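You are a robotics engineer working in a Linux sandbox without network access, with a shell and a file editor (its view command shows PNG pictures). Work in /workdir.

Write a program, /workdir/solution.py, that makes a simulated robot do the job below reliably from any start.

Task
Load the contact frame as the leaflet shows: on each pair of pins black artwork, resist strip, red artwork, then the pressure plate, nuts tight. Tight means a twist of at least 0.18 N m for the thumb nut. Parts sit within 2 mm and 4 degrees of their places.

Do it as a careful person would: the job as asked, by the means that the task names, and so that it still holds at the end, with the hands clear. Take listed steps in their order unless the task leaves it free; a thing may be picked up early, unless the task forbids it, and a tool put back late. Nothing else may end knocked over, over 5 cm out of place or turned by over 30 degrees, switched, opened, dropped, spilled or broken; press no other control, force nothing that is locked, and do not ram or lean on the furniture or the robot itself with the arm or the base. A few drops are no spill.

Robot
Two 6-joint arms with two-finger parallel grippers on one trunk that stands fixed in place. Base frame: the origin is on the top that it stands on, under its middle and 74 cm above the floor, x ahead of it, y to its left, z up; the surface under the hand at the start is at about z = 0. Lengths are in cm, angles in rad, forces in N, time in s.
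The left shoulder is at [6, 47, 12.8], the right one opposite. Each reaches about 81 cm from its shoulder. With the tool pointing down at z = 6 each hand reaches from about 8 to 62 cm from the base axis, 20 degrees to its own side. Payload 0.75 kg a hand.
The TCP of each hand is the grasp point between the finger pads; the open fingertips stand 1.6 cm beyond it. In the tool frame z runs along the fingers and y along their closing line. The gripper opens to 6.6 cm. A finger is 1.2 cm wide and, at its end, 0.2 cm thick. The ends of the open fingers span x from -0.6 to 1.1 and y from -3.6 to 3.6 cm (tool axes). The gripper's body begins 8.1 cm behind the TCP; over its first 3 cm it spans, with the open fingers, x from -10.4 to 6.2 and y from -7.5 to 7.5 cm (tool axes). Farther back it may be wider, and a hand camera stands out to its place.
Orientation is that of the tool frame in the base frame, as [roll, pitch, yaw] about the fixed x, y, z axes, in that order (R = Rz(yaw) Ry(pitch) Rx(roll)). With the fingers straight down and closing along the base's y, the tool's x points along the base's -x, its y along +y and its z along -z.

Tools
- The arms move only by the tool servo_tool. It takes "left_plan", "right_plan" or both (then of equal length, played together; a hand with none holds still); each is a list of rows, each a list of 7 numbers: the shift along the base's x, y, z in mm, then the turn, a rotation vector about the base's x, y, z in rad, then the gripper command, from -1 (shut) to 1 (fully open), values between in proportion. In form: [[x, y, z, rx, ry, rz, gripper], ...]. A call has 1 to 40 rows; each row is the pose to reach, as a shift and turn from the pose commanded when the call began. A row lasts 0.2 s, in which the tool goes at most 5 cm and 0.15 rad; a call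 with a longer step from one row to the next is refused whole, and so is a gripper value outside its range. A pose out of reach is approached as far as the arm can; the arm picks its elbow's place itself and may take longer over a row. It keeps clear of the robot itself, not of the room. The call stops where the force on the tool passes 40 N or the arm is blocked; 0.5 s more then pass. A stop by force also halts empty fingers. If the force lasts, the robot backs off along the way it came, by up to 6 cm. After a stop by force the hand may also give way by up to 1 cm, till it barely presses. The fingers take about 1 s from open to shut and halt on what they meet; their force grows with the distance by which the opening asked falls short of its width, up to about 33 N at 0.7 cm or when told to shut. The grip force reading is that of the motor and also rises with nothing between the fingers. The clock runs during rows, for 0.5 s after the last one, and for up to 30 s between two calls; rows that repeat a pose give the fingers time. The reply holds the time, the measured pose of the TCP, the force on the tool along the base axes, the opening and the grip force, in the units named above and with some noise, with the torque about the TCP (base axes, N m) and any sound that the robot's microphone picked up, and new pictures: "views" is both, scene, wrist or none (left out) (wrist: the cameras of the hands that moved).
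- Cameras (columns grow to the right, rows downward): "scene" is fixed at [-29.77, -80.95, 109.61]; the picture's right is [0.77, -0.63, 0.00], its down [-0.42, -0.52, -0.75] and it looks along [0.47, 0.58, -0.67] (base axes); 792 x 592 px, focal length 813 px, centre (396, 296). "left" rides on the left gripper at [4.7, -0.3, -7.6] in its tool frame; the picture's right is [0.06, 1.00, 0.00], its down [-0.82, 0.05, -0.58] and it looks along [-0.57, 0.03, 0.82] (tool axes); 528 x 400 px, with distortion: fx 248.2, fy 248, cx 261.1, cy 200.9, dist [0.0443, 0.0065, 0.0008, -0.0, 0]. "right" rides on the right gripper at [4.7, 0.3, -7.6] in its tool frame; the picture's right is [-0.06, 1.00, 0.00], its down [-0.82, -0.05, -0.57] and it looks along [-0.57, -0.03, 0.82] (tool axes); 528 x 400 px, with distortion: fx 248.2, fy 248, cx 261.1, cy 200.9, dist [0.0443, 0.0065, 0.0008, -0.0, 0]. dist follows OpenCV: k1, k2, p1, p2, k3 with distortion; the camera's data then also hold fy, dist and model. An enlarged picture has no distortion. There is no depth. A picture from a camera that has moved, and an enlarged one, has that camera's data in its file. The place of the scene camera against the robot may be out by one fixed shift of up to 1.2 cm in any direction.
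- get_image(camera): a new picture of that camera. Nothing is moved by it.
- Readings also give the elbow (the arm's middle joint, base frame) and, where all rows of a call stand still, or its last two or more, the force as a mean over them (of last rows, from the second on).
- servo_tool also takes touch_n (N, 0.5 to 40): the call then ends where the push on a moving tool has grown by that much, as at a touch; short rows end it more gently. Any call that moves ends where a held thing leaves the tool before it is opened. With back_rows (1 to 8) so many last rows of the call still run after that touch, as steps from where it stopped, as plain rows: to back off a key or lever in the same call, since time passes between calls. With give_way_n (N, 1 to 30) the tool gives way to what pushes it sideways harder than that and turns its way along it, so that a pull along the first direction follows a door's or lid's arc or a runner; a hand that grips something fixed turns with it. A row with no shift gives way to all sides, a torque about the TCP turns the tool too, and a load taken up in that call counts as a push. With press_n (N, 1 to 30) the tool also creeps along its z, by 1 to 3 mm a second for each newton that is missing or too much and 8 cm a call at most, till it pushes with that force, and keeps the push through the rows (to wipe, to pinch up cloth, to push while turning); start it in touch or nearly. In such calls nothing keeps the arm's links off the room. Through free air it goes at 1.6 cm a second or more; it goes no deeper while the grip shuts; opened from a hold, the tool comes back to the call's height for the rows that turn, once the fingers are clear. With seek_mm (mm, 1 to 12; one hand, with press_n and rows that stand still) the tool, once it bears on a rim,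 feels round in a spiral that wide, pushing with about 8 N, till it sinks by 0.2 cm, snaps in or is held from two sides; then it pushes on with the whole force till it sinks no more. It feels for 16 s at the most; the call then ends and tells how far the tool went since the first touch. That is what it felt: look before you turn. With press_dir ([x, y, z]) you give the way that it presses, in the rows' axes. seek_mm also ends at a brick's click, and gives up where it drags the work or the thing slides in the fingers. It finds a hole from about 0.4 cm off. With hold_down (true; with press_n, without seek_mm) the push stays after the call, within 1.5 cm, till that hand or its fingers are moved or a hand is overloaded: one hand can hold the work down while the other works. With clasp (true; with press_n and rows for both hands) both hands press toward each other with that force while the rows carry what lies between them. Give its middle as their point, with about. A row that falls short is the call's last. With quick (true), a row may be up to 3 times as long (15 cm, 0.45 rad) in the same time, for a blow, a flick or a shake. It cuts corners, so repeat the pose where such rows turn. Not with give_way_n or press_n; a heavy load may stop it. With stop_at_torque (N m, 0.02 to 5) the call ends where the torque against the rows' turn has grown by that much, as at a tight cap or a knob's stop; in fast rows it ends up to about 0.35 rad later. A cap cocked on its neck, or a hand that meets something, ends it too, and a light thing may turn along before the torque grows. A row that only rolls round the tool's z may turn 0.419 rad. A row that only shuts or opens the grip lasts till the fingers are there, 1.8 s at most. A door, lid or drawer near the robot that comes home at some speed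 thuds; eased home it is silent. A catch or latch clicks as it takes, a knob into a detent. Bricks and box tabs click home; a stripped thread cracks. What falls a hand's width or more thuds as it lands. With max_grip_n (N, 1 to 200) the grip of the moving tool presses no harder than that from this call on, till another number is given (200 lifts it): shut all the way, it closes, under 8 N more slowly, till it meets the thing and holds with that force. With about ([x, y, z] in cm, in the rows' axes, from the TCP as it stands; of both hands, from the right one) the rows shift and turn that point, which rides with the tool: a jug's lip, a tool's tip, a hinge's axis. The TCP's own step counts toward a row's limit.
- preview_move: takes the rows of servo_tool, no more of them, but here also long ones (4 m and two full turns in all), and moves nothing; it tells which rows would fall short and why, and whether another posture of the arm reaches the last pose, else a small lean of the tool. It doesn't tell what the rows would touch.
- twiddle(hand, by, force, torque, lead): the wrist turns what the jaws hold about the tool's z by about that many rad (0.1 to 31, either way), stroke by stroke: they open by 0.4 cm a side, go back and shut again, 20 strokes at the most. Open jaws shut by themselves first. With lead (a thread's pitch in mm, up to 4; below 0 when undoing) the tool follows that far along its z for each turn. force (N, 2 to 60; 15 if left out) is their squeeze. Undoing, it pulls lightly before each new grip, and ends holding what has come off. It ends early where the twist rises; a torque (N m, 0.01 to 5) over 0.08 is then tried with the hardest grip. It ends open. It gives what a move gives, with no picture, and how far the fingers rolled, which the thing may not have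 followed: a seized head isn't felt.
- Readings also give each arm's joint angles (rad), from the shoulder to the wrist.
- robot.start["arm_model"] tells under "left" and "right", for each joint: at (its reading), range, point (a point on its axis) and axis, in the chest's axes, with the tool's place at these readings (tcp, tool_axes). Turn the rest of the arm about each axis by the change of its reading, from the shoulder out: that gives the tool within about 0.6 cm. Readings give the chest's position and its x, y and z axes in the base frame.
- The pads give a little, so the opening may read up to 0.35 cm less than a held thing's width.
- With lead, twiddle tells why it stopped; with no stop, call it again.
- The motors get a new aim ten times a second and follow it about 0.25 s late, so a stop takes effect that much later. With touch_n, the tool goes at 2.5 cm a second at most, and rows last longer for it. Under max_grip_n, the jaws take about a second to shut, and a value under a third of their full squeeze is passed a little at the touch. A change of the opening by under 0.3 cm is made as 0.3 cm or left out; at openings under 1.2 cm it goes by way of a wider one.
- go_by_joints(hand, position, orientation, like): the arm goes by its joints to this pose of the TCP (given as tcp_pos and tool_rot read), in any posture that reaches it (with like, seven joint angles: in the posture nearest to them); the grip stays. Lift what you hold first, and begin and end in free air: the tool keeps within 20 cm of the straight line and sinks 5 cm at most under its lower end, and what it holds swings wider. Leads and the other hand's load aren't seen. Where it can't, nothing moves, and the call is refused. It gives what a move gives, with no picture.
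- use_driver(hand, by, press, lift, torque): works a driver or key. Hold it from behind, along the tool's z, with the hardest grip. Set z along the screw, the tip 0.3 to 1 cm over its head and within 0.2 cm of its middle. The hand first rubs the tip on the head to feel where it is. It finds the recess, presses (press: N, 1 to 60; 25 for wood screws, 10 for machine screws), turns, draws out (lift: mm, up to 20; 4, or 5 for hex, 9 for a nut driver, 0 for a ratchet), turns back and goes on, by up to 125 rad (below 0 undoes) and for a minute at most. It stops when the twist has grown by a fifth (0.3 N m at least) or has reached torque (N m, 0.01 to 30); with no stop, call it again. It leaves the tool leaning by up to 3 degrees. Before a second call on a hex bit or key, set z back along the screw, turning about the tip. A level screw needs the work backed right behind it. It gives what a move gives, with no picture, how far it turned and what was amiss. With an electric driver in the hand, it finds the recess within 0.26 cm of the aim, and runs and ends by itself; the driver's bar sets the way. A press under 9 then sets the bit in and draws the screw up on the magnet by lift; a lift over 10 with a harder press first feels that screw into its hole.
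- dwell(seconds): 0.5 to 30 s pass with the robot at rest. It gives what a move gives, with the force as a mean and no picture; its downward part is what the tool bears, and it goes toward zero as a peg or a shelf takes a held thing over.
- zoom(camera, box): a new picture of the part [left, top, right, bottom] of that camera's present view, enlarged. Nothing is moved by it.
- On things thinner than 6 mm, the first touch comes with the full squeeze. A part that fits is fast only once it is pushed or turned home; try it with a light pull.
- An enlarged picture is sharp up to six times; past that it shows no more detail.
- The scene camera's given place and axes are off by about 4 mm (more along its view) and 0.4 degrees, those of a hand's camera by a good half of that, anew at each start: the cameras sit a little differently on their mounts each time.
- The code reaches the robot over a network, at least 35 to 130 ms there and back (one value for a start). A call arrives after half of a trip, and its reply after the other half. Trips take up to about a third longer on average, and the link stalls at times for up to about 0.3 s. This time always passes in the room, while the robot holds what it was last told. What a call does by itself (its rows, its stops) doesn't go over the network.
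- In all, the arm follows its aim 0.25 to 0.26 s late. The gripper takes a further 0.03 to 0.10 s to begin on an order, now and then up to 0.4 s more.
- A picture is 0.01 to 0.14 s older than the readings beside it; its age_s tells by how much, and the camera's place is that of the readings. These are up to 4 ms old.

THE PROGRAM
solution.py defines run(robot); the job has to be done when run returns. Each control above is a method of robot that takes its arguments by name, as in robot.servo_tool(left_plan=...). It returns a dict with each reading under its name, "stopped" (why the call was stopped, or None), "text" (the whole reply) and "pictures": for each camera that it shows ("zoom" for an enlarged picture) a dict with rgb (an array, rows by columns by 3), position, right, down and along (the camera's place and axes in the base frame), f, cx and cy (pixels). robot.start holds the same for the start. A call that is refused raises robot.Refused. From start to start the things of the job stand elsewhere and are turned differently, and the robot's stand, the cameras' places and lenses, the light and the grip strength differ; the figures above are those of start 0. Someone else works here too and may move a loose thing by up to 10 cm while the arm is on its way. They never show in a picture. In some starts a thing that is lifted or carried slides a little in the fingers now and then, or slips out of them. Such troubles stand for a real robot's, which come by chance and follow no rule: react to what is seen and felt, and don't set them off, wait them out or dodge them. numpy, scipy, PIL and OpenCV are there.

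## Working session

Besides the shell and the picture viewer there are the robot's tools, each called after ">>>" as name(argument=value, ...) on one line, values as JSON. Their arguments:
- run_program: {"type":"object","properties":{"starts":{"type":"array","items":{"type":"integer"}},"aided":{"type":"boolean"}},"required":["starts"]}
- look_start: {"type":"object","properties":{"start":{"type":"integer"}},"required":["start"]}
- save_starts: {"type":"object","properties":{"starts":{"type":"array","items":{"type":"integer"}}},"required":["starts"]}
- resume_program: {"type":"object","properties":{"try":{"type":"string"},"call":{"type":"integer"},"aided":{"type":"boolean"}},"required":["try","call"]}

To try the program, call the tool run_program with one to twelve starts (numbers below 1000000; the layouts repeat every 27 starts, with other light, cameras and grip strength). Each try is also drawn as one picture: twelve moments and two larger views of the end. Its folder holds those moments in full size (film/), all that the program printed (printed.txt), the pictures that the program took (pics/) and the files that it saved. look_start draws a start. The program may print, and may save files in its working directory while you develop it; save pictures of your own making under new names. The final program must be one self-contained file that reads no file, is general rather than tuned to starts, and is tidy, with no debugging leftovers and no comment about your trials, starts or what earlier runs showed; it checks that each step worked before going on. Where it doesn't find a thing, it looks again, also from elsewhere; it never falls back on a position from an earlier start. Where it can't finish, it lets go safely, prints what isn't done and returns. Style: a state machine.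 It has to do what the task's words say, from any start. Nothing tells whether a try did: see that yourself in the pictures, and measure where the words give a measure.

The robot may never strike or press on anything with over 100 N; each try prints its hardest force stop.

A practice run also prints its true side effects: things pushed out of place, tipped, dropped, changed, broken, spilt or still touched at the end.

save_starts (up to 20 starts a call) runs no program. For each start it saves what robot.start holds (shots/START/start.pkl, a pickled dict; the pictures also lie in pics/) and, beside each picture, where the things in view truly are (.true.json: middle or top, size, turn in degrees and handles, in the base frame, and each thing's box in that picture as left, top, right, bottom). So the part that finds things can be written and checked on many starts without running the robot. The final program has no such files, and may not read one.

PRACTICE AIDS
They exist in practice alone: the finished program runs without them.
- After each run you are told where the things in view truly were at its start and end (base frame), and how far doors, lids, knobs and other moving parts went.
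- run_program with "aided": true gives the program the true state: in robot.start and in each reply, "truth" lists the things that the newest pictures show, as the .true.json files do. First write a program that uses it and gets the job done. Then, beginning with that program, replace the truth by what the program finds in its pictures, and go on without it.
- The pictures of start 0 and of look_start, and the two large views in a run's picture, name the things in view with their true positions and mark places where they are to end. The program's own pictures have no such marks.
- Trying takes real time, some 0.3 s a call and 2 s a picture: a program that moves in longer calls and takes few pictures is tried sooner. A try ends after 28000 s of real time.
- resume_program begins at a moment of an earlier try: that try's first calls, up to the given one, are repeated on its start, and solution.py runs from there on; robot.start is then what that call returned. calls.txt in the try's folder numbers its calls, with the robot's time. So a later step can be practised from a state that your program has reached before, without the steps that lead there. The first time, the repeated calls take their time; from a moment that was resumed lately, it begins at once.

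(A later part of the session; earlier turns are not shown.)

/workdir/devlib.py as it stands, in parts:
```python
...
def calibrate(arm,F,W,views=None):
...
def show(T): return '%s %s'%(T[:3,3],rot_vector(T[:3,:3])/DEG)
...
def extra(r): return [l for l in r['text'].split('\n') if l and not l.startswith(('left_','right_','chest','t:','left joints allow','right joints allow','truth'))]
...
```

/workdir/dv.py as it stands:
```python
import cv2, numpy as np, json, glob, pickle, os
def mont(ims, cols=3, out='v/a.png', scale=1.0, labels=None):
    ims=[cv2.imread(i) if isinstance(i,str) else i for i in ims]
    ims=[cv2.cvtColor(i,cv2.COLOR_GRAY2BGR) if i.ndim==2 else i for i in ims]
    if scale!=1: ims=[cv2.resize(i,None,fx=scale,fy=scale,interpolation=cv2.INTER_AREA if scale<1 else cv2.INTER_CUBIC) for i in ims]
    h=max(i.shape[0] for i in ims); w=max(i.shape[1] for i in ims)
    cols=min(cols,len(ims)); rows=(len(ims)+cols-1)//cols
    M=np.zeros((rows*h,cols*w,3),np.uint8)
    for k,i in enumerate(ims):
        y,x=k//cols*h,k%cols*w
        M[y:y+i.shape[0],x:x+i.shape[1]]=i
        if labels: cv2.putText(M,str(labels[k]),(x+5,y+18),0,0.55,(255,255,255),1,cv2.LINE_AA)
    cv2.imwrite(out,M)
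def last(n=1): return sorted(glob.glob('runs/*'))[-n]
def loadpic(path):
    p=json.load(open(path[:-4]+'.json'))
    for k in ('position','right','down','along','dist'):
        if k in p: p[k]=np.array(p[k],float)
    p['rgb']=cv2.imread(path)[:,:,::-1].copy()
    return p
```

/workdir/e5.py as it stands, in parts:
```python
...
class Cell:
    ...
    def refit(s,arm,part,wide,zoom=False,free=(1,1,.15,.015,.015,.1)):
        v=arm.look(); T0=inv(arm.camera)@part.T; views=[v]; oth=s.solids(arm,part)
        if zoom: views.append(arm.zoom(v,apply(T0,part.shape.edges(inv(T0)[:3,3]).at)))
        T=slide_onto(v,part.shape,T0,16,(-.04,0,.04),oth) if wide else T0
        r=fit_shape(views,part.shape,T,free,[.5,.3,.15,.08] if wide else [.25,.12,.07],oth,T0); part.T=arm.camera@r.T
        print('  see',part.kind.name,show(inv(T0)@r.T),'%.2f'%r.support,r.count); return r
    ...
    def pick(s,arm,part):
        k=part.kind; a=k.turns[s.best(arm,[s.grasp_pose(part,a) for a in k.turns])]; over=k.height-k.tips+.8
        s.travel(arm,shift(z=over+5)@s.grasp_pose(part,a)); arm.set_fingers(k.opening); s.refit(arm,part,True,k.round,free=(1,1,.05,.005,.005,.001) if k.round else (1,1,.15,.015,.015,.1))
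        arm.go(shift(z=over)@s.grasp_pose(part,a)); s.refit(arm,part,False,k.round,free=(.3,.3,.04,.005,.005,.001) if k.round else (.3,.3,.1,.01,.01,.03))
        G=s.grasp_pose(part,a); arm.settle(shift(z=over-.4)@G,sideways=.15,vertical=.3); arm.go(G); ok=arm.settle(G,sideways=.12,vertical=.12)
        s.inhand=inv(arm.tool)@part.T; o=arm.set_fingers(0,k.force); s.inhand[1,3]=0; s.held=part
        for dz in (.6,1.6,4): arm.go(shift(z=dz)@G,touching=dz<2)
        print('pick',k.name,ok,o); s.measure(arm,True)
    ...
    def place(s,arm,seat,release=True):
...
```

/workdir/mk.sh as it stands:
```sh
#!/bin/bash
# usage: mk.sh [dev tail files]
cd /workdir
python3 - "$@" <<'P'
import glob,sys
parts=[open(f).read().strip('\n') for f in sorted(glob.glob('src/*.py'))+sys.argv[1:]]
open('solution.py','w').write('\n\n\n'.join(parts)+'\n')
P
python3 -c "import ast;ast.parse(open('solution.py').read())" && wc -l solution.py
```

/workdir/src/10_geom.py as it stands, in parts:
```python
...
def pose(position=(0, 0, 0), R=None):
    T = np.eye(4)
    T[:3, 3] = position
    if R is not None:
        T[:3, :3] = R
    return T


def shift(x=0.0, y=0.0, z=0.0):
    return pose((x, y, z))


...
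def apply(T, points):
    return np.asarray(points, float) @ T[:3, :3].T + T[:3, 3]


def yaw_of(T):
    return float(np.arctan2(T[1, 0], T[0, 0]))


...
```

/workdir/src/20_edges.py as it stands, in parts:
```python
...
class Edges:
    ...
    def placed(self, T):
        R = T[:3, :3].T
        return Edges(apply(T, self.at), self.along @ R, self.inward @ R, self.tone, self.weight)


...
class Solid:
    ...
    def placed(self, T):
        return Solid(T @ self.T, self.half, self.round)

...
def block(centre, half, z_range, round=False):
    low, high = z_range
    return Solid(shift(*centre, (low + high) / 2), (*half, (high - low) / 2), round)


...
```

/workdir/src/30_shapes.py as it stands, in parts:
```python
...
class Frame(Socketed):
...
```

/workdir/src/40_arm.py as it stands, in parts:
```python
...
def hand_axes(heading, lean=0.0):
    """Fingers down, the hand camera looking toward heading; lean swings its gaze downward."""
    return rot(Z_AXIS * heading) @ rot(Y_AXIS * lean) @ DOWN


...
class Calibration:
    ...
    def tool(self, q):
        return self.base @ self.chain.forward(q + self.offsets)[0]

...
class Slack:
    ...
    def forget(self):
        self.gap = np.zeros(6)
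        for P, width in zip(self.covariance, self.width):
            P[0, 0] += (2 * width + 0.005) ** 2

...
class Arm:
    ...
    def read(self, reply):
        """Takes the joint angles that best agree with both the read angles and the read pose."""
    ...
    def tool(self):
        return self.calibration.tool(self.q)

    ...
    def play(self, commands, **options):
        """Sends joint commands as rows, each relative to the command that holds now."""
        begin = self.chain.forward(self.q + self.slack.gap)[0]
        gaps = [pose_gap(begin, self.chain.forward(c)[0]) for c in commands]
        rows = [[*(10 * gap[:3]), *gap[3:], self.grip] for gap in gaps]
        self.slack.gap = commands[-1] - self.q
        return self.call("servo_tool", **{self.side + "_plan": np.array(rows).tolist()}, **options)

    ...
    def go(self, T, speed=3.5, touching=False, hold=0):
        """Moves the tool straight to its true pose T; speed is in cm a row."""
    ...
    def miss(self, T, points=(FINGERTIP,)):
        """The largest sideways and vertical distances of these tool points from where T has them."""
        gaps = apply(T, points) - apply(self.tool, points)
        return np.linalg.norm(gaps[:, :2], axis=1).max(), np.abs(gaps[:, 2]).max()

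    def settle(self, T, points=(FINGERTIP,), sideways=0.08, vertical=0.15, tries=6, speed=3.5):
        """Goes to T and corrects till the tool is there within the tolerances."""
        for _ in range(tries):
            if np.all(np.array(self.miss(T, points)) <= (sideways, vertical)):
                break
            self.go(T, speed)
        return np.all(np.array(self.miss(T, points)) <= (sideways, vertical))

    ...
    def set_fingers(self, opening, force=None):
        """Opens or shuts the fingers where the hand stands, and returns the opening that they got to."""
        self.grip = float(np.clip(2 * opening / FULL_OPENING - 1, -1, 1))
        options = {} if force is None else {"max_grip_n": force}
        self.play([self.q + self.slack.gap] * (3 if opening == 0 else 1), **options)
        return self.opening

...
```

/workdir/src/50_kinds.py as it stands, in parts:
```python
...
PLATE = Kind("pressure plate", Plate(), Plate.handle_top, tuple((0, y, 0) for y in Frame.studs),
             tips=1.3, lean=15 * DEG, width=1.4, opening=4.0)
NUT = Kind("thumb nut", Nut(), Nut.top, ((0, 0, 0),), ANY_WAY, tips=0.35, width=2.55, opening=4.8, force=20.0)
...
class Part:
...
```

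```bash
cd /workdir && cat devlib.py e5.py e7.py lib.py m.py
```

```text
# ---- development helpers (not in the final program)
import pickle, time
np.set_printoptions(suppress=True,linewidth=200,precision=2)
def draw(view,shape,T,others=(),im=None,col=(0,255,0),k=1):
    if im is None:
        im=view.rgb[:,:,::-1].copy(); im[...,0]=np.where(view.free>0,im[...,0],90)
        im=cv2.resize(im,None,fx=k,fy=k,interpolation=cv2.INTER_CUBIC)
    e=seen_edges(shape,T,others); px,n,sh=project_edges(view,e,T)
    for u in px[sh]: cv2.circle(im,tuple(np.rint(((u+.5)*k-.5)*16).astype(int)),10,col,-1,cv2.LINE_AA,4)
    return im
NSAVE=[0]
def save(im,tag):
    NSAVE[0]+=1; cv2.imwrite(f'd{NSAVE[0]:03d}_{tag}.jpg',im,[cv2.IMWRITE_JPEG_QUALITY,90])
def calibrate(arm,F,W,views=None):
    c=W[:3,3]+(0,0,2)
    for k,(dist,head,lean) in enumerate(views or [(30,-30,20),(22,0,25),(30,-45,-10),(22,-90,20),(20,-180,25),(28,-170,-5),(20,-20,0),(20,90,25),(30,100,0),(18,20,20)]):
        T=arm.view_pose(c,dist,head*DEG,lean*DEG)
        if arm.posture(T) is None: print('skip',k); continue
        arm.go(T); v=arm.look(); T0=inv(arm.camera)@W
        doubt=arm.calibration.doubt(arm.q,T0); T1=T0
        if doubt[:3].max()>0.25: T1=slide_onto(v,F,T0,int(np.clip(doubt[:3].max()*2.5*v.f[0]/T0[2,3],14,60)),np.radians([-6,-4,-2,0,2,4,6]) if doubt[5]>1.5*DEG else [0])
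        r=fit_shape([v],F,T1,[2,2,2,.1,.1,.1],[0.8,0.5,0.3,0.15,0.1])
        if r.support>.6: arm.calibration.learn(arm.q,r,W)
        else: print('calib view',k,'support',r.support)
    print('offsets',arm.calibration.offsets/DEG)
def truths(robot,name):
    r=robot.get_image(camera='scene'); L=r['truth']
    L=L['things'] if isinstance(L,dict) else L
    return [t for t in L if t['name']==name]
def show(T): return '%s %s'%(T[:3,3],rot_vector(T[:3,:3])/DEG)
_fit=fit_shape; DEBUG={'on':True}
def fit_shape(views,shape,T,freedom,reaches,others=(),anchor=None):
    r=_fit(views,shape,T,freedom,reaches,others,anchor)
    if DEBUG['on']:
        im=draw(views[-1],shape,r.T,others); cv2.putText(im,'%.2f n%d'%(r.support,r.count),(380,18),0,.55,(255,255,255),1,cv2.LINE_AA)
        save(im,type(shape).__name__)
    return r
def layout_part(robot,name,pick):
    L=truths(robot,name); t=pick(L); z=t['foot_top_z'][0]
    return flat_pose(*t['centre'][:2],z,(t['yaw']+90)*DEG)
def extra(r): return [l for l in r['text'].split('\n') if l and not l.startswith(('left_','right_','chest','t:','left joints allow','right joints allow','truth'))]
class _P(pickle.Pickler):
    def persistent_id(s,o):
        if type(o).__name__ in('Robot','Counting'): return 'robot'
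        if isinstance(o,type) and o.__module__==Arm.__module__: return o.__name__
        if isinstance(o,Kind): return [k for k,v in globals().items() if v is o][0]
        if callable(o) and hasattr(o,'__code__') and not hasattr(o,'__self__') and o.__module__==Arm.__module__: return 'None'
class _U(pickle.Unpickler):
    def persistent_load(s,i): return s.robot if i=='robot' else None if i=='None' else globals()[i]
def checkpoint(obj,name):
    with open(name,'wb') as f: _P(f).dump(obj)
def restore(robot,path):
    u=_U(open(path,'rb')); u.robot=robot; return u.load()
TRAVEL=9.0
class Cell:
    def __init__(s,robot):
        s.robot=robot; s.L=Arm(robot,'left'); s.frame=Part(FRAME,shift(31,19,0),Frame()); s.seats=seats_in_order(); s.held=None
    def solids(s,arm,but=None):
        P=[(x.part,s.frame.T@shift(*x.at)) for x in s.seats if x.part and x.kind is not PIN]+[(s.frame,s.frame.T)]
        if s.held: P.append((s.held,arm.tool@s.inhand))
        return [so.placed(inv(arm.camera)@T) for p,T in P if p is not but for so in p.shape.solids]
    def travel(s,arm,T):
        low=lambda T:apply(T,FINGERTIP)[2]
        up=lambda T:shift(z=max(0,TRAVEL-low(T)))@T
        if low(arm.tool)<TRAVEL-1.5: arm.go(up(arm.tool))
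        if low(T)<TRAVEL-1.5: arm.go(up(T))
        arm.go(T)
    def best(s,arm,poses):
        o=[(abs(q[5]),i) for i,T in enumerate(poses) for q in [arm.posture(T)] if q is not None and arm.posture(shift(z=8)@T) is not None]
        return min(o)[1]
    def refit(s,arm,part,wide,zoom=False,free=(1,1,.15,.015,.015,.1)):
        v=arm.look(); T0=inv(arm.camera)@part.T; views=[v]; oth=s.solids(arm,part)
        if zoom: views.append(arm.zoom(v,apply(T0,part.shape.edges(inv(T0)[:3,3]).at)))
        T=slide_onto(v,part.shape,T0,16,(-.04,0,.04),oth) if wide else T0
        r=fit_shape(views,part.shape,T,free,[.5,.3,.15,.08] if wide else [.25,.12,.07],oth,T0); part.T=arm.camera@r.T
        print('  see',part.kind.name,show(inv(T0)@r.T),'%.2f'%r.support,r.count); return r
    def grasp_pose(s,part,a):
        k=part.kind; return fingertips_at(apply(part.T@turn(Z_AXIS,a),(-k.back,0,k.tips)),yaw_of(part.T)+a,k.lean)
    def pick(s,arm,part):
        k=part.kind; a=k.turns[s.best(arm,[s.grasp_pose(part,a) for a in k.turns])]; over=k.height-k.tips+.8
        s.travel(arm,shift(z=over+5)@s.grasp_pose(part,a)); arm.set_fingers(k.opening); s.refit(arm,part,True,k.round,free=(1,1,.05,.005,.005,.001) if k.round else (1,1,.15,.015,.015,.1))
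        arm.go(shift(z=over)@s.grasp_pose(part,a)); s.refit(arm,part,False,k.round,free=(.3,.3,.04,.005,.005,.001) if k.round else (.3,.3,.1,.01,.01,.03))
        G=s.grasp_pose(part,a); arm.settle(shift(z=over-.4)@G,sideways=.15,vertical=.3); arm.go(G); ok=arm.settle(G,sideways=.12,vertical=.12)
        s.inhand=inv(arm.tool)@part.T; o=arm.set_fingers(0,k.force); s.inhand[1,3]=0; s.held=part
        for dz in (.6,1.6,4): arm.go(shift(z=dz)@G,touching=dz<2)
        print('pick',k.name,ok,o); s.measure(arm,True)
    def measure(s,arm,first=False,view=None):
        part=s.held; k=part.kind; v=view or arm.look(); T0=inv(arm.calibration.mount)@s.inhand; views=[v]; sh=HeldPin() if k is PIN else part.shape
        if k.round:
            views=[copy.copy(v),arm.zoom(v,apply(T0,sh.edges(inv(T0)[:3,3]).at))]
            for x in views: x.free=np.ones_like(x.free)
        r=fit_shape(views,sh,T0,[.1,.1,.04,.04,.04,.001] if k.round else [.2,.1,.1,.03,.06,.03],[.4,.25,.12,.06] if first else [.25,.12,.06],[] if k.round else s.solids(arm,part)); s.inhand=arm.calibration.mount@r.T
        print('  held',show(inv(T0)@r.T),'%.2f'%r.support,r.count,r.spread(k.marks[0])); return v
    def seat_pose(s,seat,a,h):
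        k=seat.kind; P=s.frame.T@shift(*seat.at)@shift(z=h)@turn(Z_AXIS,a)
        return P@inv(s.inhand)
    def place(s,arm,seat,release=True):
        k=seat.kind; a=k.turns[s.best(arm,[s.seat_pose(seat,a,seat.entry) for a in k.turns])]
        s.travel(arm,s.seat_pose(seat,a,seat.entry+6)); s.refit(arm,s.frame,False,free=(.3,.3,.15,.008,.008,.02))
        for attempt in range(6):
            arm.go(s.seat_pose(seat,a,seat.entry+.7),touching=attempt>0); s.measure(arm); s.refit(arm,s.frame,False,free=(.05,.05,.05,.003,.003,.005))
            marks=apply(s.inhand,k.marks); mid=marks.mean(0); d=arm.dip_slope(mid); d=d/-d[2]*(1,1,0)
            err=lambda:apply(arm.tool,marks)-apply(s.seat_pose(seat,a,seat.entry),marks)
            arm.settle(shift(*(-d*.22))@s.seat_pose(seat,a,seat.entry+.2),marks,.07,.1); e0=err()
            arm.dip(e0[:,2].mean()+(.8 if k.round else .55),mid); e1=err()
            if e1[:,2].max()>-.35: arm.dip(e1[:,2].mean()+.8,mid,.05)
            e2=err(); print(' try',(e0*10).round(1).tolist(),(e1[:,2]*10).round(1),(e2*10).round(1).tolist())
            if not k.round: s.measure(arm); marks=apply(s.inhand,k.marks); e2=err(); print('   then',(e2*10).round(1).tolist())
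            if e2[:,2].max()<-.25 or k is NUT: break
        if not release: return
        h=seat.entry+e2[:,2].mean()
        while h>seat.let_go+.01:
            h=max(h-.6,seat.let_go); arm.go(s.seat_pose(seat,a,h),touching=True)
        print('  down',(err()+(0,0,seat.entry)).round(2).tolist())
        arm.set_fingers(k.width+1.2); arm.go(shift(z=4)@arm.tool); s.held=None
def run(robot):
    tr=truths(robot,'register pin'); pins=np.array([t['centre'] for t in tr]); yaw=tr[0]['yaw']*DEG
    near=lambda L:max(L,key=lambda t:t['centre'][1])
    P={k:Part(k,layout_part(robot,n,near)) for k,n in((BLACK,'bottom artwork'),(RESIST,'resist strip'),(RED_FILM,'top artwork'),(PLATE,'pressure plate'),(NUT,'thumb nut'))}
    P2={k:Part(k,layout_part(robot,n,lambda L:min(L,key=lambda t:t['centre'][1]))) for k,n in((BLACK,'bottom artwork'),(RESIST,'resist strip'),(RED_FILM,'top artwork'),(NUT,'thumb nut'))}
    C=Cell(robot); L=C.L; DEBUG['on']=False; calibrate(L,C.frame.shape,C.frame.T)
    for i,seat in enumerate(C.seats[:11]):
        DEBUG['on']=i>=10; k=seat.kind
        if i in(8,9): continue
        if i==10: seat.at=(0,0,2.9); seat.entry=2.5
        part=Part(PIN,flat_pose(*pins[i][:2],.4,0),Pin(1.0)) if k is PIN else P2[k] if i in(4,6,8) else P[k]
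        C.pick(L,part); C.place(L,seat); seat.part=part
        if k is PIN: C.frame.shape.filled.append(i)
        else: part.T=C.frame.T@shift(*seat.at); C.refit(L,part,False,free=(.3,.3,.3,.03,.03,.03))
    C.pick(L,P[NUT]); C.place(L,C.seats[11],False)
    for i in range(5):
        r=L.call('twiddle',hand='left',by=[6,25,31,31,31][i],force=15,torque=.25,lead=1.0); print('TW',r['stopped'],r['t'],apply(L.tool,FINGERTIP),[l for l in r['text'].split('\n') if not l.startswith(('left_','right_','chest','t:'))]); L.look()
TRAVEL=9.0
class Cell:
    def __init__(s,robot):
        s.robot=robot; s.L=Arm(robot,'left'); s.frame=Part(FRAME,shift(31,19,0),Frame()); s.seats=seats_in_order(); s.held=None
    def solids(s,arm,but=None):
        P=[(x.part,s.frame.T@shift(*x.at)) for x in s.seats if x.part and x.kind is not PIN]+[(s.frame,s.frame.T)]
        if s.held: P.append((s.held,arm.tool@s.inhand))
        return [so.placed(inv(arm.camera)@T) for p,T in P if p is not but for so in p.shape.solids]
    def travel(s,arm,T):
        low=lambda T:apply(T,FINGERTIP)[2]
        up=lambda T:shift(z=max(0,TRAVEL-low(T)))@T
        if low(arm.tool)<TRAVEL-1.5: arm.go(up(arm.tool))
        if low(T)<TRAVEL-1.5: arm.go(up(T))
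        arm.go(T)
    def best(s,arm,poses):
        o=[(abs(q[5]),i) for i,T in enumerate(poses) for q in [arm.posture(T)] if q is not None and arm.posture(shift(z=8)@T) is not None]
        return min(o)[1]
    def refit(s,arm,part,wide,zoom=False,free=(1,1,.15,.015,.015,.1)):
        v=arm.look(); T0=inv(arm.camera)@part.T; views=[v]; oth=s.solids(arm,part)
        if zoom: views.append(arm.zoom(v,apply(T0,part.shape.edges(inv(T0)[:3,3]).at)))
        T=slide_onto(v,part.shape,T0,16,(-.04,0,.04),oth) if wide else T0
        r=fit_shape(views,part.shape,T,free,[.5,.3,.15,.08] if wide else [.25,.12,.07],oth,T0); part.T=arm.camera@r.T
        print('  see',part.kind.name,show(inv(T0)@r.T),'%.2f'%r.support,r.count); return r
    def grasp_pose(s,part,a):
        k=part.kind; return fingertips_at(apply(part.T@turn(Z_AXIS,a),(-k.back,0,k.tips)),yaw_of(part.T)+a,k.lean)
    def pick(s,arm,part):
        k=part.kind; a=k.turns[s.best(arm,[s.grasp_pose(part,a) for a in k.turns])]; over=k.height-k.tips+.8
        s.travel(arm,shift(z=over+5)@s.grasp_pose(part,a)); arm.set_fingers(k.opening); s.refit(arm,part,True,k.round,free=(1,1,.05,.005,.005,.001) if k.round else (1,1,.15,.015,.015,.1))
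        arm.go(shift(z=over)@s.grasp_pose(part,a)); s.refit(arm,part,False,k.round,free=(.3,.3,.04,.005,.005,.001) if k.round else (.3,.3,.1,.01,.01,.03))
        G=s.grasp_pose(part,a); arm.settle(shift(z=over-.4)@G,sideways=.15,vertical=.3); arm.go(G); ok=arm.settle(G,sideways=.12,vertical=.12)
        s.inhand=inv(arm.tool)@part.T; o=arm.set_fingers(0,k.force); s.inhand[1,3]=0; s.held=part
        for dz in (.6,1.6,4): arm.go(shift(z=dz)@G,touching=dz<2)
        print('pick',k.name,ok,o); s.measure(arm,True)
    def measure(s,arm,first=False,view=None):
        part=s.held; k=part.kind; v=view or arm.look(); T0=inv(arm.calibration.mount)@s.inhand; views=[v]; sh=HeldPin() if k is PIN else part.shape
        if k.round:
            views=[copy.copy(v),arm.zoom(v,apply(T0,sh.edges(inv(T0)[:3,3]).at))]
            for x in views: x.free=np.ones_like(x.free)
        r=fit_shape(views,sh,T0,[.1,.1,.04,.04,.04,.001] if k.round else [.2,.1,.1,.03,.06,.03],[.4,.25,.12,.06] if first else [.25,.12,.06],[] if k.round else s.solids(arm,part)); s.inhand=arm.calibration.mount@r.T
        print('  held',show(inv(T0)@r.T),'%.2f'%r.support,r.count,r.spread(k.marks[0])); return v
    def seat_pose(s,seat,a,h):
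        k=seat.kind; P=s.frame.T@shift(*seat.at)@shift(z=h)@turn(Z_AXIS,a)
        return P@inv(s.inhand)
    def place(s,arm,seat,release=True):
        k=seat.kind; a=k.turns[s.best(arm,[s.seat_pose(seat,a,seat.entry) for a in k.turns])]
        s.travel(arm,s.seat_pose(seat,a,seat.entry+6)); s.refit(arm,s.frame,False,free=(.3,.3,.15,.008,.008,.02))
        for attempt in range(6):
            arm.go(s.seat_pose(seat,a,seat.entry+.7),touching=attempt>0); s.measure(arm); s.refit(arm,s.frame,False,free=(.05,.05,.05,.003,.003,.005))
            marks=apply(s.inhand,k.marks); mid=marks.mean(0); d=arm.dip_slope(mid); d=d/-d[2]*(1,1,0)
            err=lambda:apply(arm.tool,marks)-apply(s.seat_pose(seat,a,seat.entry),marks)
            arm.settle(shift(*(-d*.22))@s.seat_pose(seat,a,seat.entry+.2),marks,.07,.1); e0=err()
            arm.dip(e0[:,2].mean()+(.8 if k.round else .55),mid); e1=err()
            if e1[:,2].max()>-.35: arm.dip(e1[:,2].mean()+.8,mid,.05)
            e2=err(); print(' try',(e0*10).round(1).tolist(),(e1[:,2]*10).round(1),(e2*10).round(1).tolist())
            if not k.round: s.measure(arm); marks=apply(s.inhand,k.marks); e2=err(); print('   then',(e2*10).round(1).tolist())
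            if e2[:,2].max()<-.25 or k is NUT: break
        if not release: return
        h=seat.entry+e2[:,2].mean()
        while h>seat.let_go+.01:
            h=max(h-.6,seat.let_go); arm.go(s.seat_pose(seat,a,h),touching=True)
        print('  down',(err()+(0,0,seat.entry)).round(2).tolist())
        arm.set_fingers(k.width+1.2); arm.go(shift(z=4)@arm.tool); s.held=None
def run(robot):
    now=robot.start; robot.start=pickle.load(open('/workdir/shots/18/start.pkl','rb'))
    C=Cell(robot); L=C.L; L.read(robot.dwell(seconds=.5)); L.slack.forget(); DEBUG['on']=False
    L.go(shift(z=10)@L.tool)
    def prev(T):
        g=pose_gap(L.chain.forward(L.q+L.slack.gap)[0],T); up=g.copy(); up[2]+=10
        r=robot.preview_move(left_plan=[[*(10*x[:3]),*x[3:],1] for x in (up,g)]); return r
    r=prev(fingertips_at(np.r_[30,10,5.],0)); print(r)
    r=prev(fingertips_at(np.r_[6,7,1.],-1.5)); print(r)
    for z in (0.5,10):
      for b in (90,45,0):
        o=[]
        for h in (0,90,180):
            ok=None
            for d in range(22,5,-1):
                T=fingertips_at(np.r_[d*np.cos(b*DEG),d*np.sin(b*DEG),z],(b+h)*DEG)
                if L.posture(T) is None: T=fingertips_at(np.r_[d*np.cos(b*DEG),d*np.sin(b*DEG),z],(b+h-20)*DEG)
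                if 'body' in prev(T)['text']: break
                ok=d
            o.append(ok)
        print('trunk z',z,'bearing',b,o)
    C.frame.shape.filled=[0,1,2,3]
    for i in (4,5,6,7): C.seats[i].part=Part(C.seats[i].kind,np.eye(4))
    C.seats[10].at=(0,0,2.9); C.seats[10].part=Part(PLATE,np.eye(4)); C.frame.shape.body=Frame.body+[so.placed(shift(*x.at)) for x in C.seats if x.part for so in x.part.shape.solids]+[block((0,0),(4.2,11.8),(2.9,3.7))]
    calibrate(L,C.frame.shape,C.frame.T); DEBUG['on']=True
    C.best=lambda arm,poses:3
    C.pick(L,Part(NUT,shift(16.2,8.3,0))); C.best=lambda arm,poses:21; seat=C.seats[11]; seat.at=(0,-10,3.7); seat.entry=1.7; C.place(L,seat,False)
    for i in range(5):
        r=L.call('twiddle',hand='left',by=[6,25,31,31,31][i],force=15,torque=.25,lead=1.0); print('TW',r['stopped'],r['t'],apply(L.tool,FINGERTIP),L.q[5],extra(r)); L.look()
import glob as _g
exec(''.join(open(f).read()+'\n' for f in sorted(_g.glob('/workdir/src/*.py')))+open('/workdir/devlib.py').read())
from dv import *
#!/usr/bin/env python3
# usage: m.py run_glob pattern [cols] [scale] [slice]
import sys,os; from dv import *
d=sorted(glob.glob('runs/'+sys.argv[1]))[-1]; fs=sorted(sum([glob.glob(d+'/'+p) for p in sys.argv[2].split(',')],[]))
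if len(sys.argv)>5: fs=eval('fs['+sys.argv[5]+']')
if os.path.exists('v/a.png'): os.remove('v/a.png')
mont(fs,int(sys.argv[3]) if len(sys.argv)>3 else 3,scale=float(sys.argv[4]) if len(sys.argv)>4 else 1,labels=[os.path.basename(f)[:-4] for f in fs]); print(d,len(fs))
```

```bash
cd /workdir && cat dv.py lay.py && python3 lay.py && ls runs shots/0 && python3 -c "
import json;d=json.load(open('shots/0/'+[f for f in __import__('os').listdir('shots/0') if f.endswith('scene.true.json')][0])) if any(f.endswith('scene.true.json') for f in __import__('os').listdir('shots/0')) else None;print(d)"; ls shots/0/pics
```

```text
import cv2, numpy as np, json, glob, pickle, os
def mont(ims, cols=3, out='v/a.png', scale=1.0, labels=None):
    ims=[cv2.imread(i) if isinstance(i,str) else i for i in ims]
    ims=[cv2.cvtColor(i,cv2.COLOR_GRAY2BGR) if i.ndim==2 else i for i in ims]
    if scale!=1: ims=[cv2.resize(i,None,fx=scale,fy=scale,interpolation=cv2.INTER_AREA if scale<1 else cv2.INTER_CUBIC) for i in ims]
    h=max(i.shape[0] for i in ims); w=max(i.shape[1] for i in ims)
    cols=min(cols,len(ims)); rows=(len(ims)+cols-1)//cols
    M=np.zeros((rows*h,cols*w,3),np.uint8)
    for k,i in enumerate(ims):
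        y,x=k//cols*h,k%cols*w
        M[y:y+i.shape[0],x:x+i.shape[1]]=i
        if labels: cv2.putText(M,str(labels[k]),(x+5,y+18),0,0.55,(255,255,255),1,cv2.LINE_AA)
    cv2.imwrite(out,M)
def last(n=1): return sorted(glob.glob('runs/*'))[-n]
def loadpic(path):
    p=json.load(open(path[:-4]+'.json'))
    for k in ('position','right','down','along','dist'):
        if k in p: p[k]=np.array(p[k],float)
    p['rgb']=cv2.imread(path)[:,:,::-1].copy()
    return p
import json,glob,numpy as np,pickle
def things(s):
    T={}
    for f in glob.glob(f'shots/{s}/pics/*.true.json'):
        for t in json.load(open(f))['things']:
            T[(t['name'],tuple(t['centre']))]=t
    return list(T.values())
AB={'register pin':'p','bottom artwork':'B','top artwork':'T','resist strip':'S','pressure plate':'P','thumb nut':'N'}
def layout(l):
    T={}
    for s in (l,l+27):
        for t in things(s):
            if t['name'] in AB: T[(t['name'],tuple(t['centre']))]=t
    return list(T.values())
if __name__=='__main__':
  for l in range(27):
    L=layout(l); o=f'{l:2d} '
    g=lambda k:[t for t in L if AB[t['name']]==k]
    p=np.array([t['centre'][:2] for t in g('p')])
    o+='H(%.0f,%.0f|%d n%d) '%(*p.mean(0),g('p')[0]['yaw'],len(p)) if len(p) else 'H? '
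    for k in 'BST':
        for t in sorted(g(k),key=lambda t:-t['centre'][1]):
            if t['centre'][1]<20 or k=='S': o+='%s(%.0f,%.0f|%d) '%(k,*t['centre'][:2],t['yaw'])
    for k in 'PN':
        for t in g(k): o+='%s(%.0f,%.0f%s) '%(k,*t['centre'][:2],'|%d'%t['yaw'] if k=='P' else '')
    print(o)
 0 H(18,39|84 n5) B(38,-6|-22) S(48,42|8) S(31,-3|-22) T(46,-9|-22) P(48,19|-87) N(16,-6) N(18,14) 
 1 H(22,44|76 n4) B(38,-5|-8) S(49,42|0) S(30,-4|-8) T(46,-6|-8) P(46,19|-90) N(34,-15) N(17,-4) 
 2 H(17,35|75 n4) B(40,-6|-19) S(49,39|-1) S(32,-4|-19) T(47,-9|-19) P(46,16|-94) N(10,-4) N(16,14) 
 3 H(19,31|90 n4) B(40,-6|5) S(48,44|2) S(32,-7|5) T(48,-5|5) P(46,16|-85) N(25,-15) N(15,16) 
 4 H(22,43|103 n4) B(41,-5|2) S(52,43|10) S(33,-5|2) T(49,-4|2) P(48,19|-86) N(17,12) N(26,-16) 
 5 H(12,30|60 n4) B(35,-4|-13) S(57,39|-3) S(28,-2|-13) T(43,-6|-13) P(46,17|-85) N(19,-9) N(18,17) 
 6 H(18,31|99 n4) B(43,-5|-9) S(49,43|8) S(35,-3|-9) T(51,-6|-9) P(47,19|-83) N(20,-2) N(36,-16) 
 7 H(23,45|87 n4) B(36,-8|4) S(48,42|8) S(28,-9|4) T(44,-8|4) P(12,24|81) N(46,22) N(20,0) 
 8 H(15,34|58 n4) B(40,-4|0) S(58,41|-1) S(32,-4|0) T(48,-4|0) P(48,20|-89) N(15,11) N(40,-15) 
 9 H(24,45|77 n4) B(46,-8|-10) S(50,46|5) S(38,-6|-10) T(53,-9|-10) P(48,20|-90) N(14,15) N(24,-0) 
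10 H(16,35|76 n4) B(38,-4|-10) S(48,44|6) S(30,-3|-10) T(46,-6|-10) P(46,20|-96) N(10,16) N(20,-12) 
11 H(21,41|70 n4) B(35,-3|-9) S(48,41|-5) S(27,-2|-9) T(43,-4|-9) P(47,18|-93) N(26,-13) N(16,9) 
12 H(20,43|80 n4) B(40,-2|3) S(48,43|3) S(48,43|3) S(32,-3|3) T(48,-2|3) P(48,21|-89) N(18,-15) N(26,-14) N(26,-14) 
13 H(22,43|101 n4) B(37,-2|4) S(47,44|3) S(29,-3|4) T(45,-2|4) P(47,20|-82) N(10,10) N(27,-14) 
14 H(16,37|61 n4) B(36,-4|3) S(48,42|3) S(28,-4|3) T(44,-3|3) P(46,20|-89) N(6,11) N(25,-14) 
15 H(22,44|107 n4) B(33,-4|-14) S(50,42|0) S(25,-2|-14) T(41,-6|-14) P(47,16|-89) N(13,33) N(22,-15) 
16 H(18,37|81 n4) B(41,-7|-1) S(49,42|-6) S(33,-7|-1) T(49,-7|-1) P(48,21|-90) N(24,1) N(16,-12) 
17 H(23,43|77 n4) B(37,-5|-8) S(48,45|2) S(29,-4|-8) T(45,-6|-8) P(45,17|-91) N(19,-12) N(25,-16) 
18 H(17,32|98 n4) B(34,-3|-3) S(48,42|-11) S(26,-3|-3) T(42,-4|-3) P(46,19|-86) N(10,11) N(16,8) 
19 H(22,45|77 n4) B(42,-3|5) S(49,42|-7) S(34,-3|5) T(50,-2|5) P(47,19|-98) N(12,13) N(46,-14) 
20 H(26,42|90 n4) B(40,-4|5) S(49,45|-3) S(32,-4|5) T(48,-3|5) P(48,22|-90) N(50,-14) N(8,9) 
21 H(19,30|84 n4) B(40,-6|-2) S(48,46|0) S(32,-6|-2) T(48,-6|-2) P(47,17|-99) N(25,-11) N(10,-2) 
22 H(16,35|70 n4) B(48,-6|16) S(48,45|13) S(40,-8|16) T(56,-4|16) P(47,22|-85) N(22,-12) N(16,24) 
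23 H(18,29|81 n4) B(35,-4|-5) S(50,47|1) S(27,-3|-5) T(43,-4|-5) P(48,21|-91) N(20,-12) N(50,-5) 
24 H(22,45|70 n4) B(40,-4|0) S(49,44|-7) S(32,-4|0) T(48,-4|0) P(46,16|-87) N(18,28) N(43,-16) 
25 H(11,32|55 n4) B(39,-10|1) S(48,42|0) S(31,-10|1) T(47,-9|1) P(47,22|-86) N(18,20) N(26,1) 
26 H(15,30|81 n4) B(38,-7|13) S(48,41|1) S(30,-9|13) T(46,-5|13) P(47,20|-96) N(23,2) N(12,15) 
runs:
003_start0
004_start5
005_start0
006_start0
006_start1
006_start10
006_start9
007_start0
008_start1
009_start0
009_start9
010_start9
011_start0
012_start0
013_start0
014_start0
015_start0
016_start18
017_start18
018_start26
019_start18
020_start18
021_start18
022_start26

shots/0:
pics
start.pkl
None
000_left.json
000_left.png
000_left.true.json
000_right.json
000_right.png
000_right.true.json
000_scene.json
000_scene.png
000_scene.true.json
```

View /workdir/start0/pics/000_scene.png

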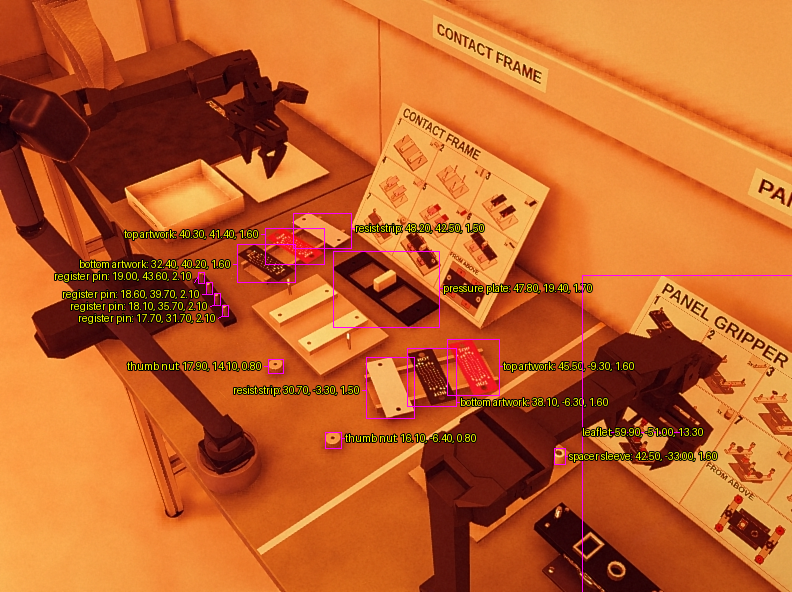

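```bash
cd /workdir && tail -30 runs/021_start18/printed.txt | cut -c1-700; ls runs/021_start18 | head -20; sed -n 585,610p runs/021_start18/calls.txt | cut -c1-250
```

```text
{'stopped': None, 'text': 'every row is in reach', 'every row is in reach': '', 'truth': [{'name': 'register pin', 'centre': [25.4, 14.0, 2.9], 'size': [0.8, 0.8, 3.4], 'yaw': 79.0, 'tilt': 1, 'foot_top_z': [1.2, 4.6]}, {'name': 'register pin', 'centre': [36.6, 14.0, 2.9], 'size': [0.8, 0.8, 3.4], 'yaw': 101.0, 'tilt': 2, 'foot_top_z': [1.2, 4.6]}, {'name': 'register pin', 'centre': [25.4, 24.0, 2.9], 'size': [0.8, 0.8, 3.4], 'yaw': 114.0, 'tilt': 0, 'foot_top_z': [1.2, 4.6]}, {'name': 'register pin', 'centre': [36.6, 24.0, 2.9], 'size': [0.8, 0.8, 3.4], 'yaw': 126.0, 'tilt': 0, 'foot_top_z': [1.2, 4.6]}, {'name': 'bottom artwork', 'centre': [31.0, 24.0, 2.6], 'size': [5.0, 13.5, 0.3], 'yaw'
{'stopped': None, 'text': "left hand would fall short: row 1, 2 (row 1: the arm would meet the robot's body; short by 8.6 cm and 0.436 rad; no clear posture reaches the last pose from here; it does with the tool turned by [-0.035, 0.524, -0.017] rad about the base axes)", 'left hand would fall short': "row 1, 2 (row 1: the arm would meet the robot's body; short by 8.6 cm and 0.436 rad; no clear posture reaches the last pose from here; it does with the tool turned by [-0.035, 0.524, -0.017] rad about the base axes)", 'truth': [{'name': 'register pin', 'centre': [25.4, 14.0, 2.9], 'size': [0.8, 0.8, 3.4], 'yaw': 79.0, 'tilt': 1, 'foot_top_z': [1.2, 4.6]}, {'name': 'register pin', 'centre': [36
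trunk z 0.5 bearing 90 [None, 6, None]
trunk z 0.5 bearing 45 [20, 11, 20]
trunk z 0.5 bearing 0 [18, 18, 6]
trunk z 10 bearing 90 [None, 6, None]
trunk z 10 bearing 45 [20, 11, 20]
trunk z 10 bearing 0 [18, 18, 6]
offsets [ 0.4  -0.69  0.22 -0.74 -1.58 -0.56]
  see thumb nut [-0.11  0.09 -0.  ] [-0.08 -0.02 -0.  ] 0.97 144
  see thumb nut [0.03 0.01 0.01] [-0.05 -0.06 -0.  ] 0.97 144
pick thumb nut True 2.51
  held [0.07 0.11 0.12] [ 2.31 -3.08 -0.  ] 0.86 144 [0.02 0.02 0.02]
  see contact frame [-0.04  0.02 -0.02] [-0.3   0.21  0.12] 0.66 81
  held [-0.03 -0.04  0.06] [-0.21  0.59  0.  ] 0.89 144 [0.02 0.02 0.02]
  see contact frame [ 0.03  0.03 -0.  ] [-0.    0.03  0.  ] 0.89 31
 try [[0.8, -0.2, 1.5]] [-2.3] [[0.3, 0.2, -6.5]]
TW None 513.7 [31.23  9.16  4.68] -1.8948459680468943 ['fingers rolled: 6.004', 'strokes: 5']
TW the grip shut on nothing 562.9 [29.87  8.31  3.71] -1.5312145907459431 ['fingers rolled: 0.698', 'strokes: 1', 'stopped: the grip shut on nothing']
TW the jaws are shut, and hold nothing 566.0 [29.84  8.29  3.72] -1.5341084050680824 ['fingers rolled: 0.0', 'strokes: 0', 'stopped: the jaws are shut, and hold nothing']
TW the jaws are shut, and hold nothing 569.2 [29.75  8.29  3.71] -1.5344417364369138 ['fingers rolled: 0.0', 'strokes: 0', 'stopped: the jaws are shut, and hold nothing']
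TW the jaws are shut, and hold nothing 572.4 [29.16  7.91  3.87] -1.518299037452365 ['fingers rolled: 0.0', 'strokes: 0', 'stopped: the jaws are shut, and hold nothing']
calls.txt
d001_Nut.jpg
d002_Nut.jpg
d003_Nut.jpg
d004_Frame.jpg
d005_Nut.jpg
d006_Frame.jpg
film
film.png
pics
printed.txt
solution.py
585 438.2 s servo_tool
586 439.2 s dwell
587 439.3 s get_image
588 439.4 s zoom
589 440.4 s dwell
590 440.5 s get_image
591 441.3 s servo_tool
592 442.7 s servo_tool
593 445.9 s servo_tool
594 513.7 s twiddle
595 514.8 s dwell
596 514.8 s get_image
597 562.9 s twiddle
598 563.9 s dwell
599 564.0 s get_image
600 566.0 s twiddle
601 567.1 s dwell
602 567.1 s get_image
603 569.2 s twiddle
604 570.2 s dwell
605 570.3 s get_image
606 572.4 s twiddle
607 573.4 s dwell
608 573.5 s get_image
```

```bash
cd /workdir && sed -n '1,/^def run/p' e5.py | head -n -1 > cell0.py && cat > e9.py <<'E'
def nut_truth(r):
    t=[t for t in r['truth'] if t['name']=='thumb nut' and t['centre'][2]>3]
    return [(x['centre'],x['yaw'],x['tilt']) for x in t]
def roll(L,to,step=.4,**o):
    c=L.q+L.slack.gap; n=int(abs(to-c[5])/step)+1
    return L.play([np.r_[c[:5],a] for a in np.linspace(c[5],to,n+1)[1:]],**o)
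def run(robot):
    now=robot.start; robot.start=pickle.load(open('/workdir/shots/18/start.pkl','rb'))
    C=Cell(robot); L=C.L; L.read(robot.dwell(seconds=.5)); L.slack.forget(); DEBUG['on']=False
    print(L.chain.range.tolist(),L.chain.axes[5],L.chain.points[5],L.chain.tool[:3,2:].T)
    L.go(shift(z=10)@L.tool)
    C.frame.shape.filled=[0,1,2,3]
    for i in (4,5,6,7): C.seats[i].part=Part(C.seats[i].kind,np.eye(4))
    C.seats[10].at=(0,0,2.9); C.seats[10].part=Part(PLATE,np.eye(4)); C.frame.shape.body=Frame.body+[so.placed(shift(*x.at)) for x in C.seats if x.part for so in x.part.shape.solids]+[block((0,0),(4.2,11.8),(2.9,3.7))]
    calibrate(L,C.frame.shape,C.frame.T); DEBUG['on']=True
    NUT.back=-.28
    C.best=lambda arm,poses:3
    nut=Part(NUT,shift(16.2,8.3,0))
    C.pick(L,nut); C.best=lambda arm,poses:21; seat=C.seats[11]; seat.at=(0,-10,3.7); seat.entry=1.7; C.place(L,seat,False)
    print('inhand',show(C.inhand))
    nut.T=L.tool@C.inhand; C.held=None
    for i in range(14):
        r=roll(L,2.7,stop_at_torque=.3); print(i,'roll',r['stopped'],'%.2f'%L.q[5],r['left_wrist_torque'],r['left_wrist_force'],r['left_opening'],apply(L.tool,(0,0,1.62)),extra(r)[:3])
        print('   ',nut_truth(robot.get_image(camera='scene')),r['t'])
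        if r['stopped']: break
        L.set_fingers(4.0); roll(L,-2.7)
        nut.T[:3,:3]=np.eye(3); C.refit(L,nut,False,True,free=(.2,.2,.15,.005,.005,.001)); print('   nut',nut.at)
        G=pose(nut.at+(0,0,.35+1.62),hand_axes(yaw_of(L.tool)+np.pi))
        ok=L.settle(G,((0,0,1.62),),.05,.1); print('   settle',ok,L.miss(G),L.set_fingers(0,15))
E
./mk.sh devlib.py cell0.py e9.py
```

```text
1057 solution.py
```

>>> resume_program(try="020_start18", call=389, aided=true)

```text
start 18: the program ran to its end; ended at 509 s after 124 calls; force stops 0; side effects: frame nut is still touched; picture: runs/023_start18/film.png
truly, at the start (base frame, cm): register pin middle [15.9, 38.4, 2.1], turned 98.0 degrees; register pin middle [16.5, 34.4, 2.1], turned 98.0 degrees; register pin middle [17.0, 30.5, 2.1], turned 98.0 degrees; register pin middle [17.6, 26.5, 2.1], turned 98.0 degrees; bottom artwork middle [32.5, 45.4, 1.6], turned -11.0 degrees; resist strip middle [48.2, 42.4, 1.5], turned -11.0 degrees; top artwork middle [40.3, 43.9, 1.6], turned -11.0 degrees; bottom artwork middle [34.4, -3.1, 1.6], turned -3.0 degrees; resist strip middle [26.5, -2.6, 1.5], turned -3.0 degrees; top artwork middle [42.4, -3.5, 1.6], turned -3.0 degrees; pressure plate middle [45.9, 19.4, 1.7], turned -86.0 degrees; thumb nut middle [10.2, 11.0, 0.8], turned -78.0 degrees; thumb nut middle [16.2, 8.3, 0.8], turned -15.0 degrees; leaflet middle [59.9, -51.0, 13.3], turned -90.0 degrees; spacer sleeve middle [42.5, -33.0, 1.6], turned 90.0 degrees; spacer sleeve middle [36.5, -33.0, 1.6], turned 90.0 degrees
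truly, at the end (base frame, cm): register pin middle [25.9, 13.1, 2.9], turned 81.0 degrees; register pin middle [37.1, 13.6, 2.9], turned 104.0 degrees; register pin middle [25.5, 23.1, 2.9], turned 117.0 degrees; resist strip middle [31.1, 23.3, 2.8], turned -87.0 degrees; top artwork middle [40.3, 43.9, 1.6], turned -11.0 degrees; bottom artwork middle [31.5, 13.4, 2.6], turned -87.0 degrees; resist strip middle [31.5, 13.4, 2.8], turned -87.0 degrees; top artwork middle [42.4, -3.5, 1.6], turned -3.0 degrees; pressure plate middle [31.2, 18.4, 4.6], turned -87.0 degrees; thumb nut middle [10.2, 11.0, 0.8], turned -78.0 degrees; thumb nut middle [31.8, 8.4, 5.4], turned 175.0 degrees; contact frame base middle [31.3, 18.4, 2.7], turned -87.0 degrees; artwork rest middle [34.4, -3.1, 0.7], turned -93.0 degrees; leaflet middle [59.9, -51.0, 13.3], turned -90.0 degrees; spacer sleeve middle [42.5, -33.0, 1.6], turned 90.0 degrees; spacer sleeve middle [36.5, -33.0, 1.6], turned 90.0 degrees
[[-3.05433, 3.05433], [-1.81514, 1.22173], [0.03491, 3.10669], [-3.05433, 3.05433], [-1.8326, 2.19911], [-3.05433, 3.05433]] [ 0.01 -0.    1.  ] [37.6  42.84 36.21] [[-0.01  0.   -1.  ]
 [37.52 42.87 26.71]]
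offsets [ 0.23 -0.54  0.14 -0.73 -1.55 -0.85]
  see thumb nut [-0.06 -0.02 -0.01] [-0.04 -0.05 -0.  ] 0.97 144
  see thumb nut [0.01 0.02 0.02] [-0.06 -0.05 -0.  ] 0.96 144
pick thumb nut True 2.51
  held [ 0.04  0.07 -0.03] [ 0.51 -0.95  0.  ] 0.87 144 [0.02 0.02 0.02]
  see contact frame [ 0.01 -0.01  0.  ] [-0.21  0.15 -0.17] 0.77 62
  held [ 0.01  0.02 -0.02] [ 0.66 -0.16  0.  ] 0.90 144 [0.02 0.02 0.02]
  see contact frame [ 0.01  0.03 -0.  ] [-0.    0.   -0.01] 0.98 12
 try [[-1.3, 0.5, 2.3]] [-1.5] [[-0.6, 0.1, -7.4]]
inhand [0.41 0.02 2.07] [-68.41 164.7   -1.17]
0 roll None 2.70 [-0.16, -0.21, -0.08] [-9.4, 11.9, 0.1] 2.53 [30.94  9.22  4.88] []
    [([31.0, 9.0, 5.4], -27.0, 0)] 445.6
  see thumb nut [ 0.01 -0.07 -0.19] [ 0.03  0.04 -0.  ] 0.88 138
   nut [30.95  8.98  4.51]
   settle False (np.float64(0.035238963169035624), np.float64(0.1902501719087617)) 2.52
1 roll None 2.68 [-0.14, -0.04, -0.03] [5.2, -6.6, -2.8] 2.55 [30.97  9.02  5.14] []
    [([31.0, 9.0, 5.4], -86.0, 0)] 462.5
  see thumb nut [ 0.01 -0.02  0.03] [0.03 0.1  0.  ] 0.87 144
   nut [30.95  8.96  4.53]
   settle False (np.float64(0.21356242350094773), np.float64(0.05781503180977676)) 2.5
2 roll None 2.68 [0.16, 0.18, 0.02] [4.9, -8.3, 1.2] 2.5 [31.    8.98  5.09] []
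    [([31.0, 9.0, 5.5], -137.0, 1)] 479.0
  see thumb nut [ 0.03 -0.02  0.02] [0.04 0.22 0.  ] 0.90 144
   nut [30.98  8.94  4.56]
   settle True (np.float64(0.049629268909539316), np.float64(0.07464080079154467)) 2.46
3 roll None 2.68 [0.16, 0.19, 0.06] [5.4, -6.3, 0.2] 2.46 [31.03  8.92  5.38] []
    [([31.1, 8.9, 5.9], 173.0, 1)] 494.3
  see thumb nut [ 0.01 -0.    0.03] [0.03 0.07 0.  ] 0.90 144
   nut [30.99  8.94  4.59]
   settle True (np.float64(0.017103969937286547), np.float64(0.032048543488385484)) 2.51
4 roll stopped in row 10 (left hand): the held thing left the tool; the commanded pose is now the measured one 0.92 [-0.21, -0.11, 0.03] [-2.8, 4.7, -0.7] 0.0 [29.67  8.64  4.64] ['stopped in row 10 (left hand): the held thing left the tool; the commanded pose is now the measured one']
    [([31.8, 8.4, 5.4], 175.0, 0)] 509.3
```

```bash
cd /workdir && ls runs/023_start18 runs/023_start18/pics | head -60 | tr '\n' ' '; python3 m.py '023*' 'd*.jpg' 4 0.75 '2:'; tail -22 runs/023_start18/calls.txt | cut -c1-200
```

```text
runs/023_start18: calls.txt d001_Nut.jpg d002_Nut.jpg d003_Nut.jpg d004_Frame.jpg d005_Nut.jpg d006_Frame.jpg d007_Nut.jpg d008_Nut.jpg d009_Nut.jpg d010_Nut.jpg film film.png pics printed.txt solution.py  runs/023_start18/pics: 430_left.json 430_left.png 435_left.json 435_left.png 438_left.json 438_left.png 441_left.json 441_left.png 444_left.json 444_left.png 448_left.json 448_left.png 451_left.json 451_left.png 454_left.json 454_left.png 457_left.json 457_left.png 460_left.json 460_left.png 464_left.json 464_left.png 469_left.json 469_left.png 470_zoom.json 470_zoom.png 473_left.json 473_left.png 474_zoom.json 474_zoom.png 483_left.json 483_left.png 484_zoom.json 484_zoom.png 489_left.json 489_left.png 492_left.json 492_left.png 493_zoom.json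 493_zoom.png 495_left.json runs/023_start18 8
492 485.3 s dwell
493 485.4 s get_image
494 485.4 s zoom
495 486.3 s servo_tool
496 487.0 s servo_tool
497 487.8 s servo_tool
498 488.6 s servo_tool
499 490.9 s servo_tool
500 494.3 s servo_tool
501 494.3 s get_image
502 496.2 s servo_tool
503 499.5 s servo_tool
504 500.6 s dwell
505 500.6 s get_image
506 500.7 s zoom
507 501.5 s servo_tool
508 502.3 s servo_tool
509 503.1 s servo_tool
510 503.8 s servo_tool
511 505.8 s servo_tool
512 509.3 s servo_tool
513 509.3 s get_image
```

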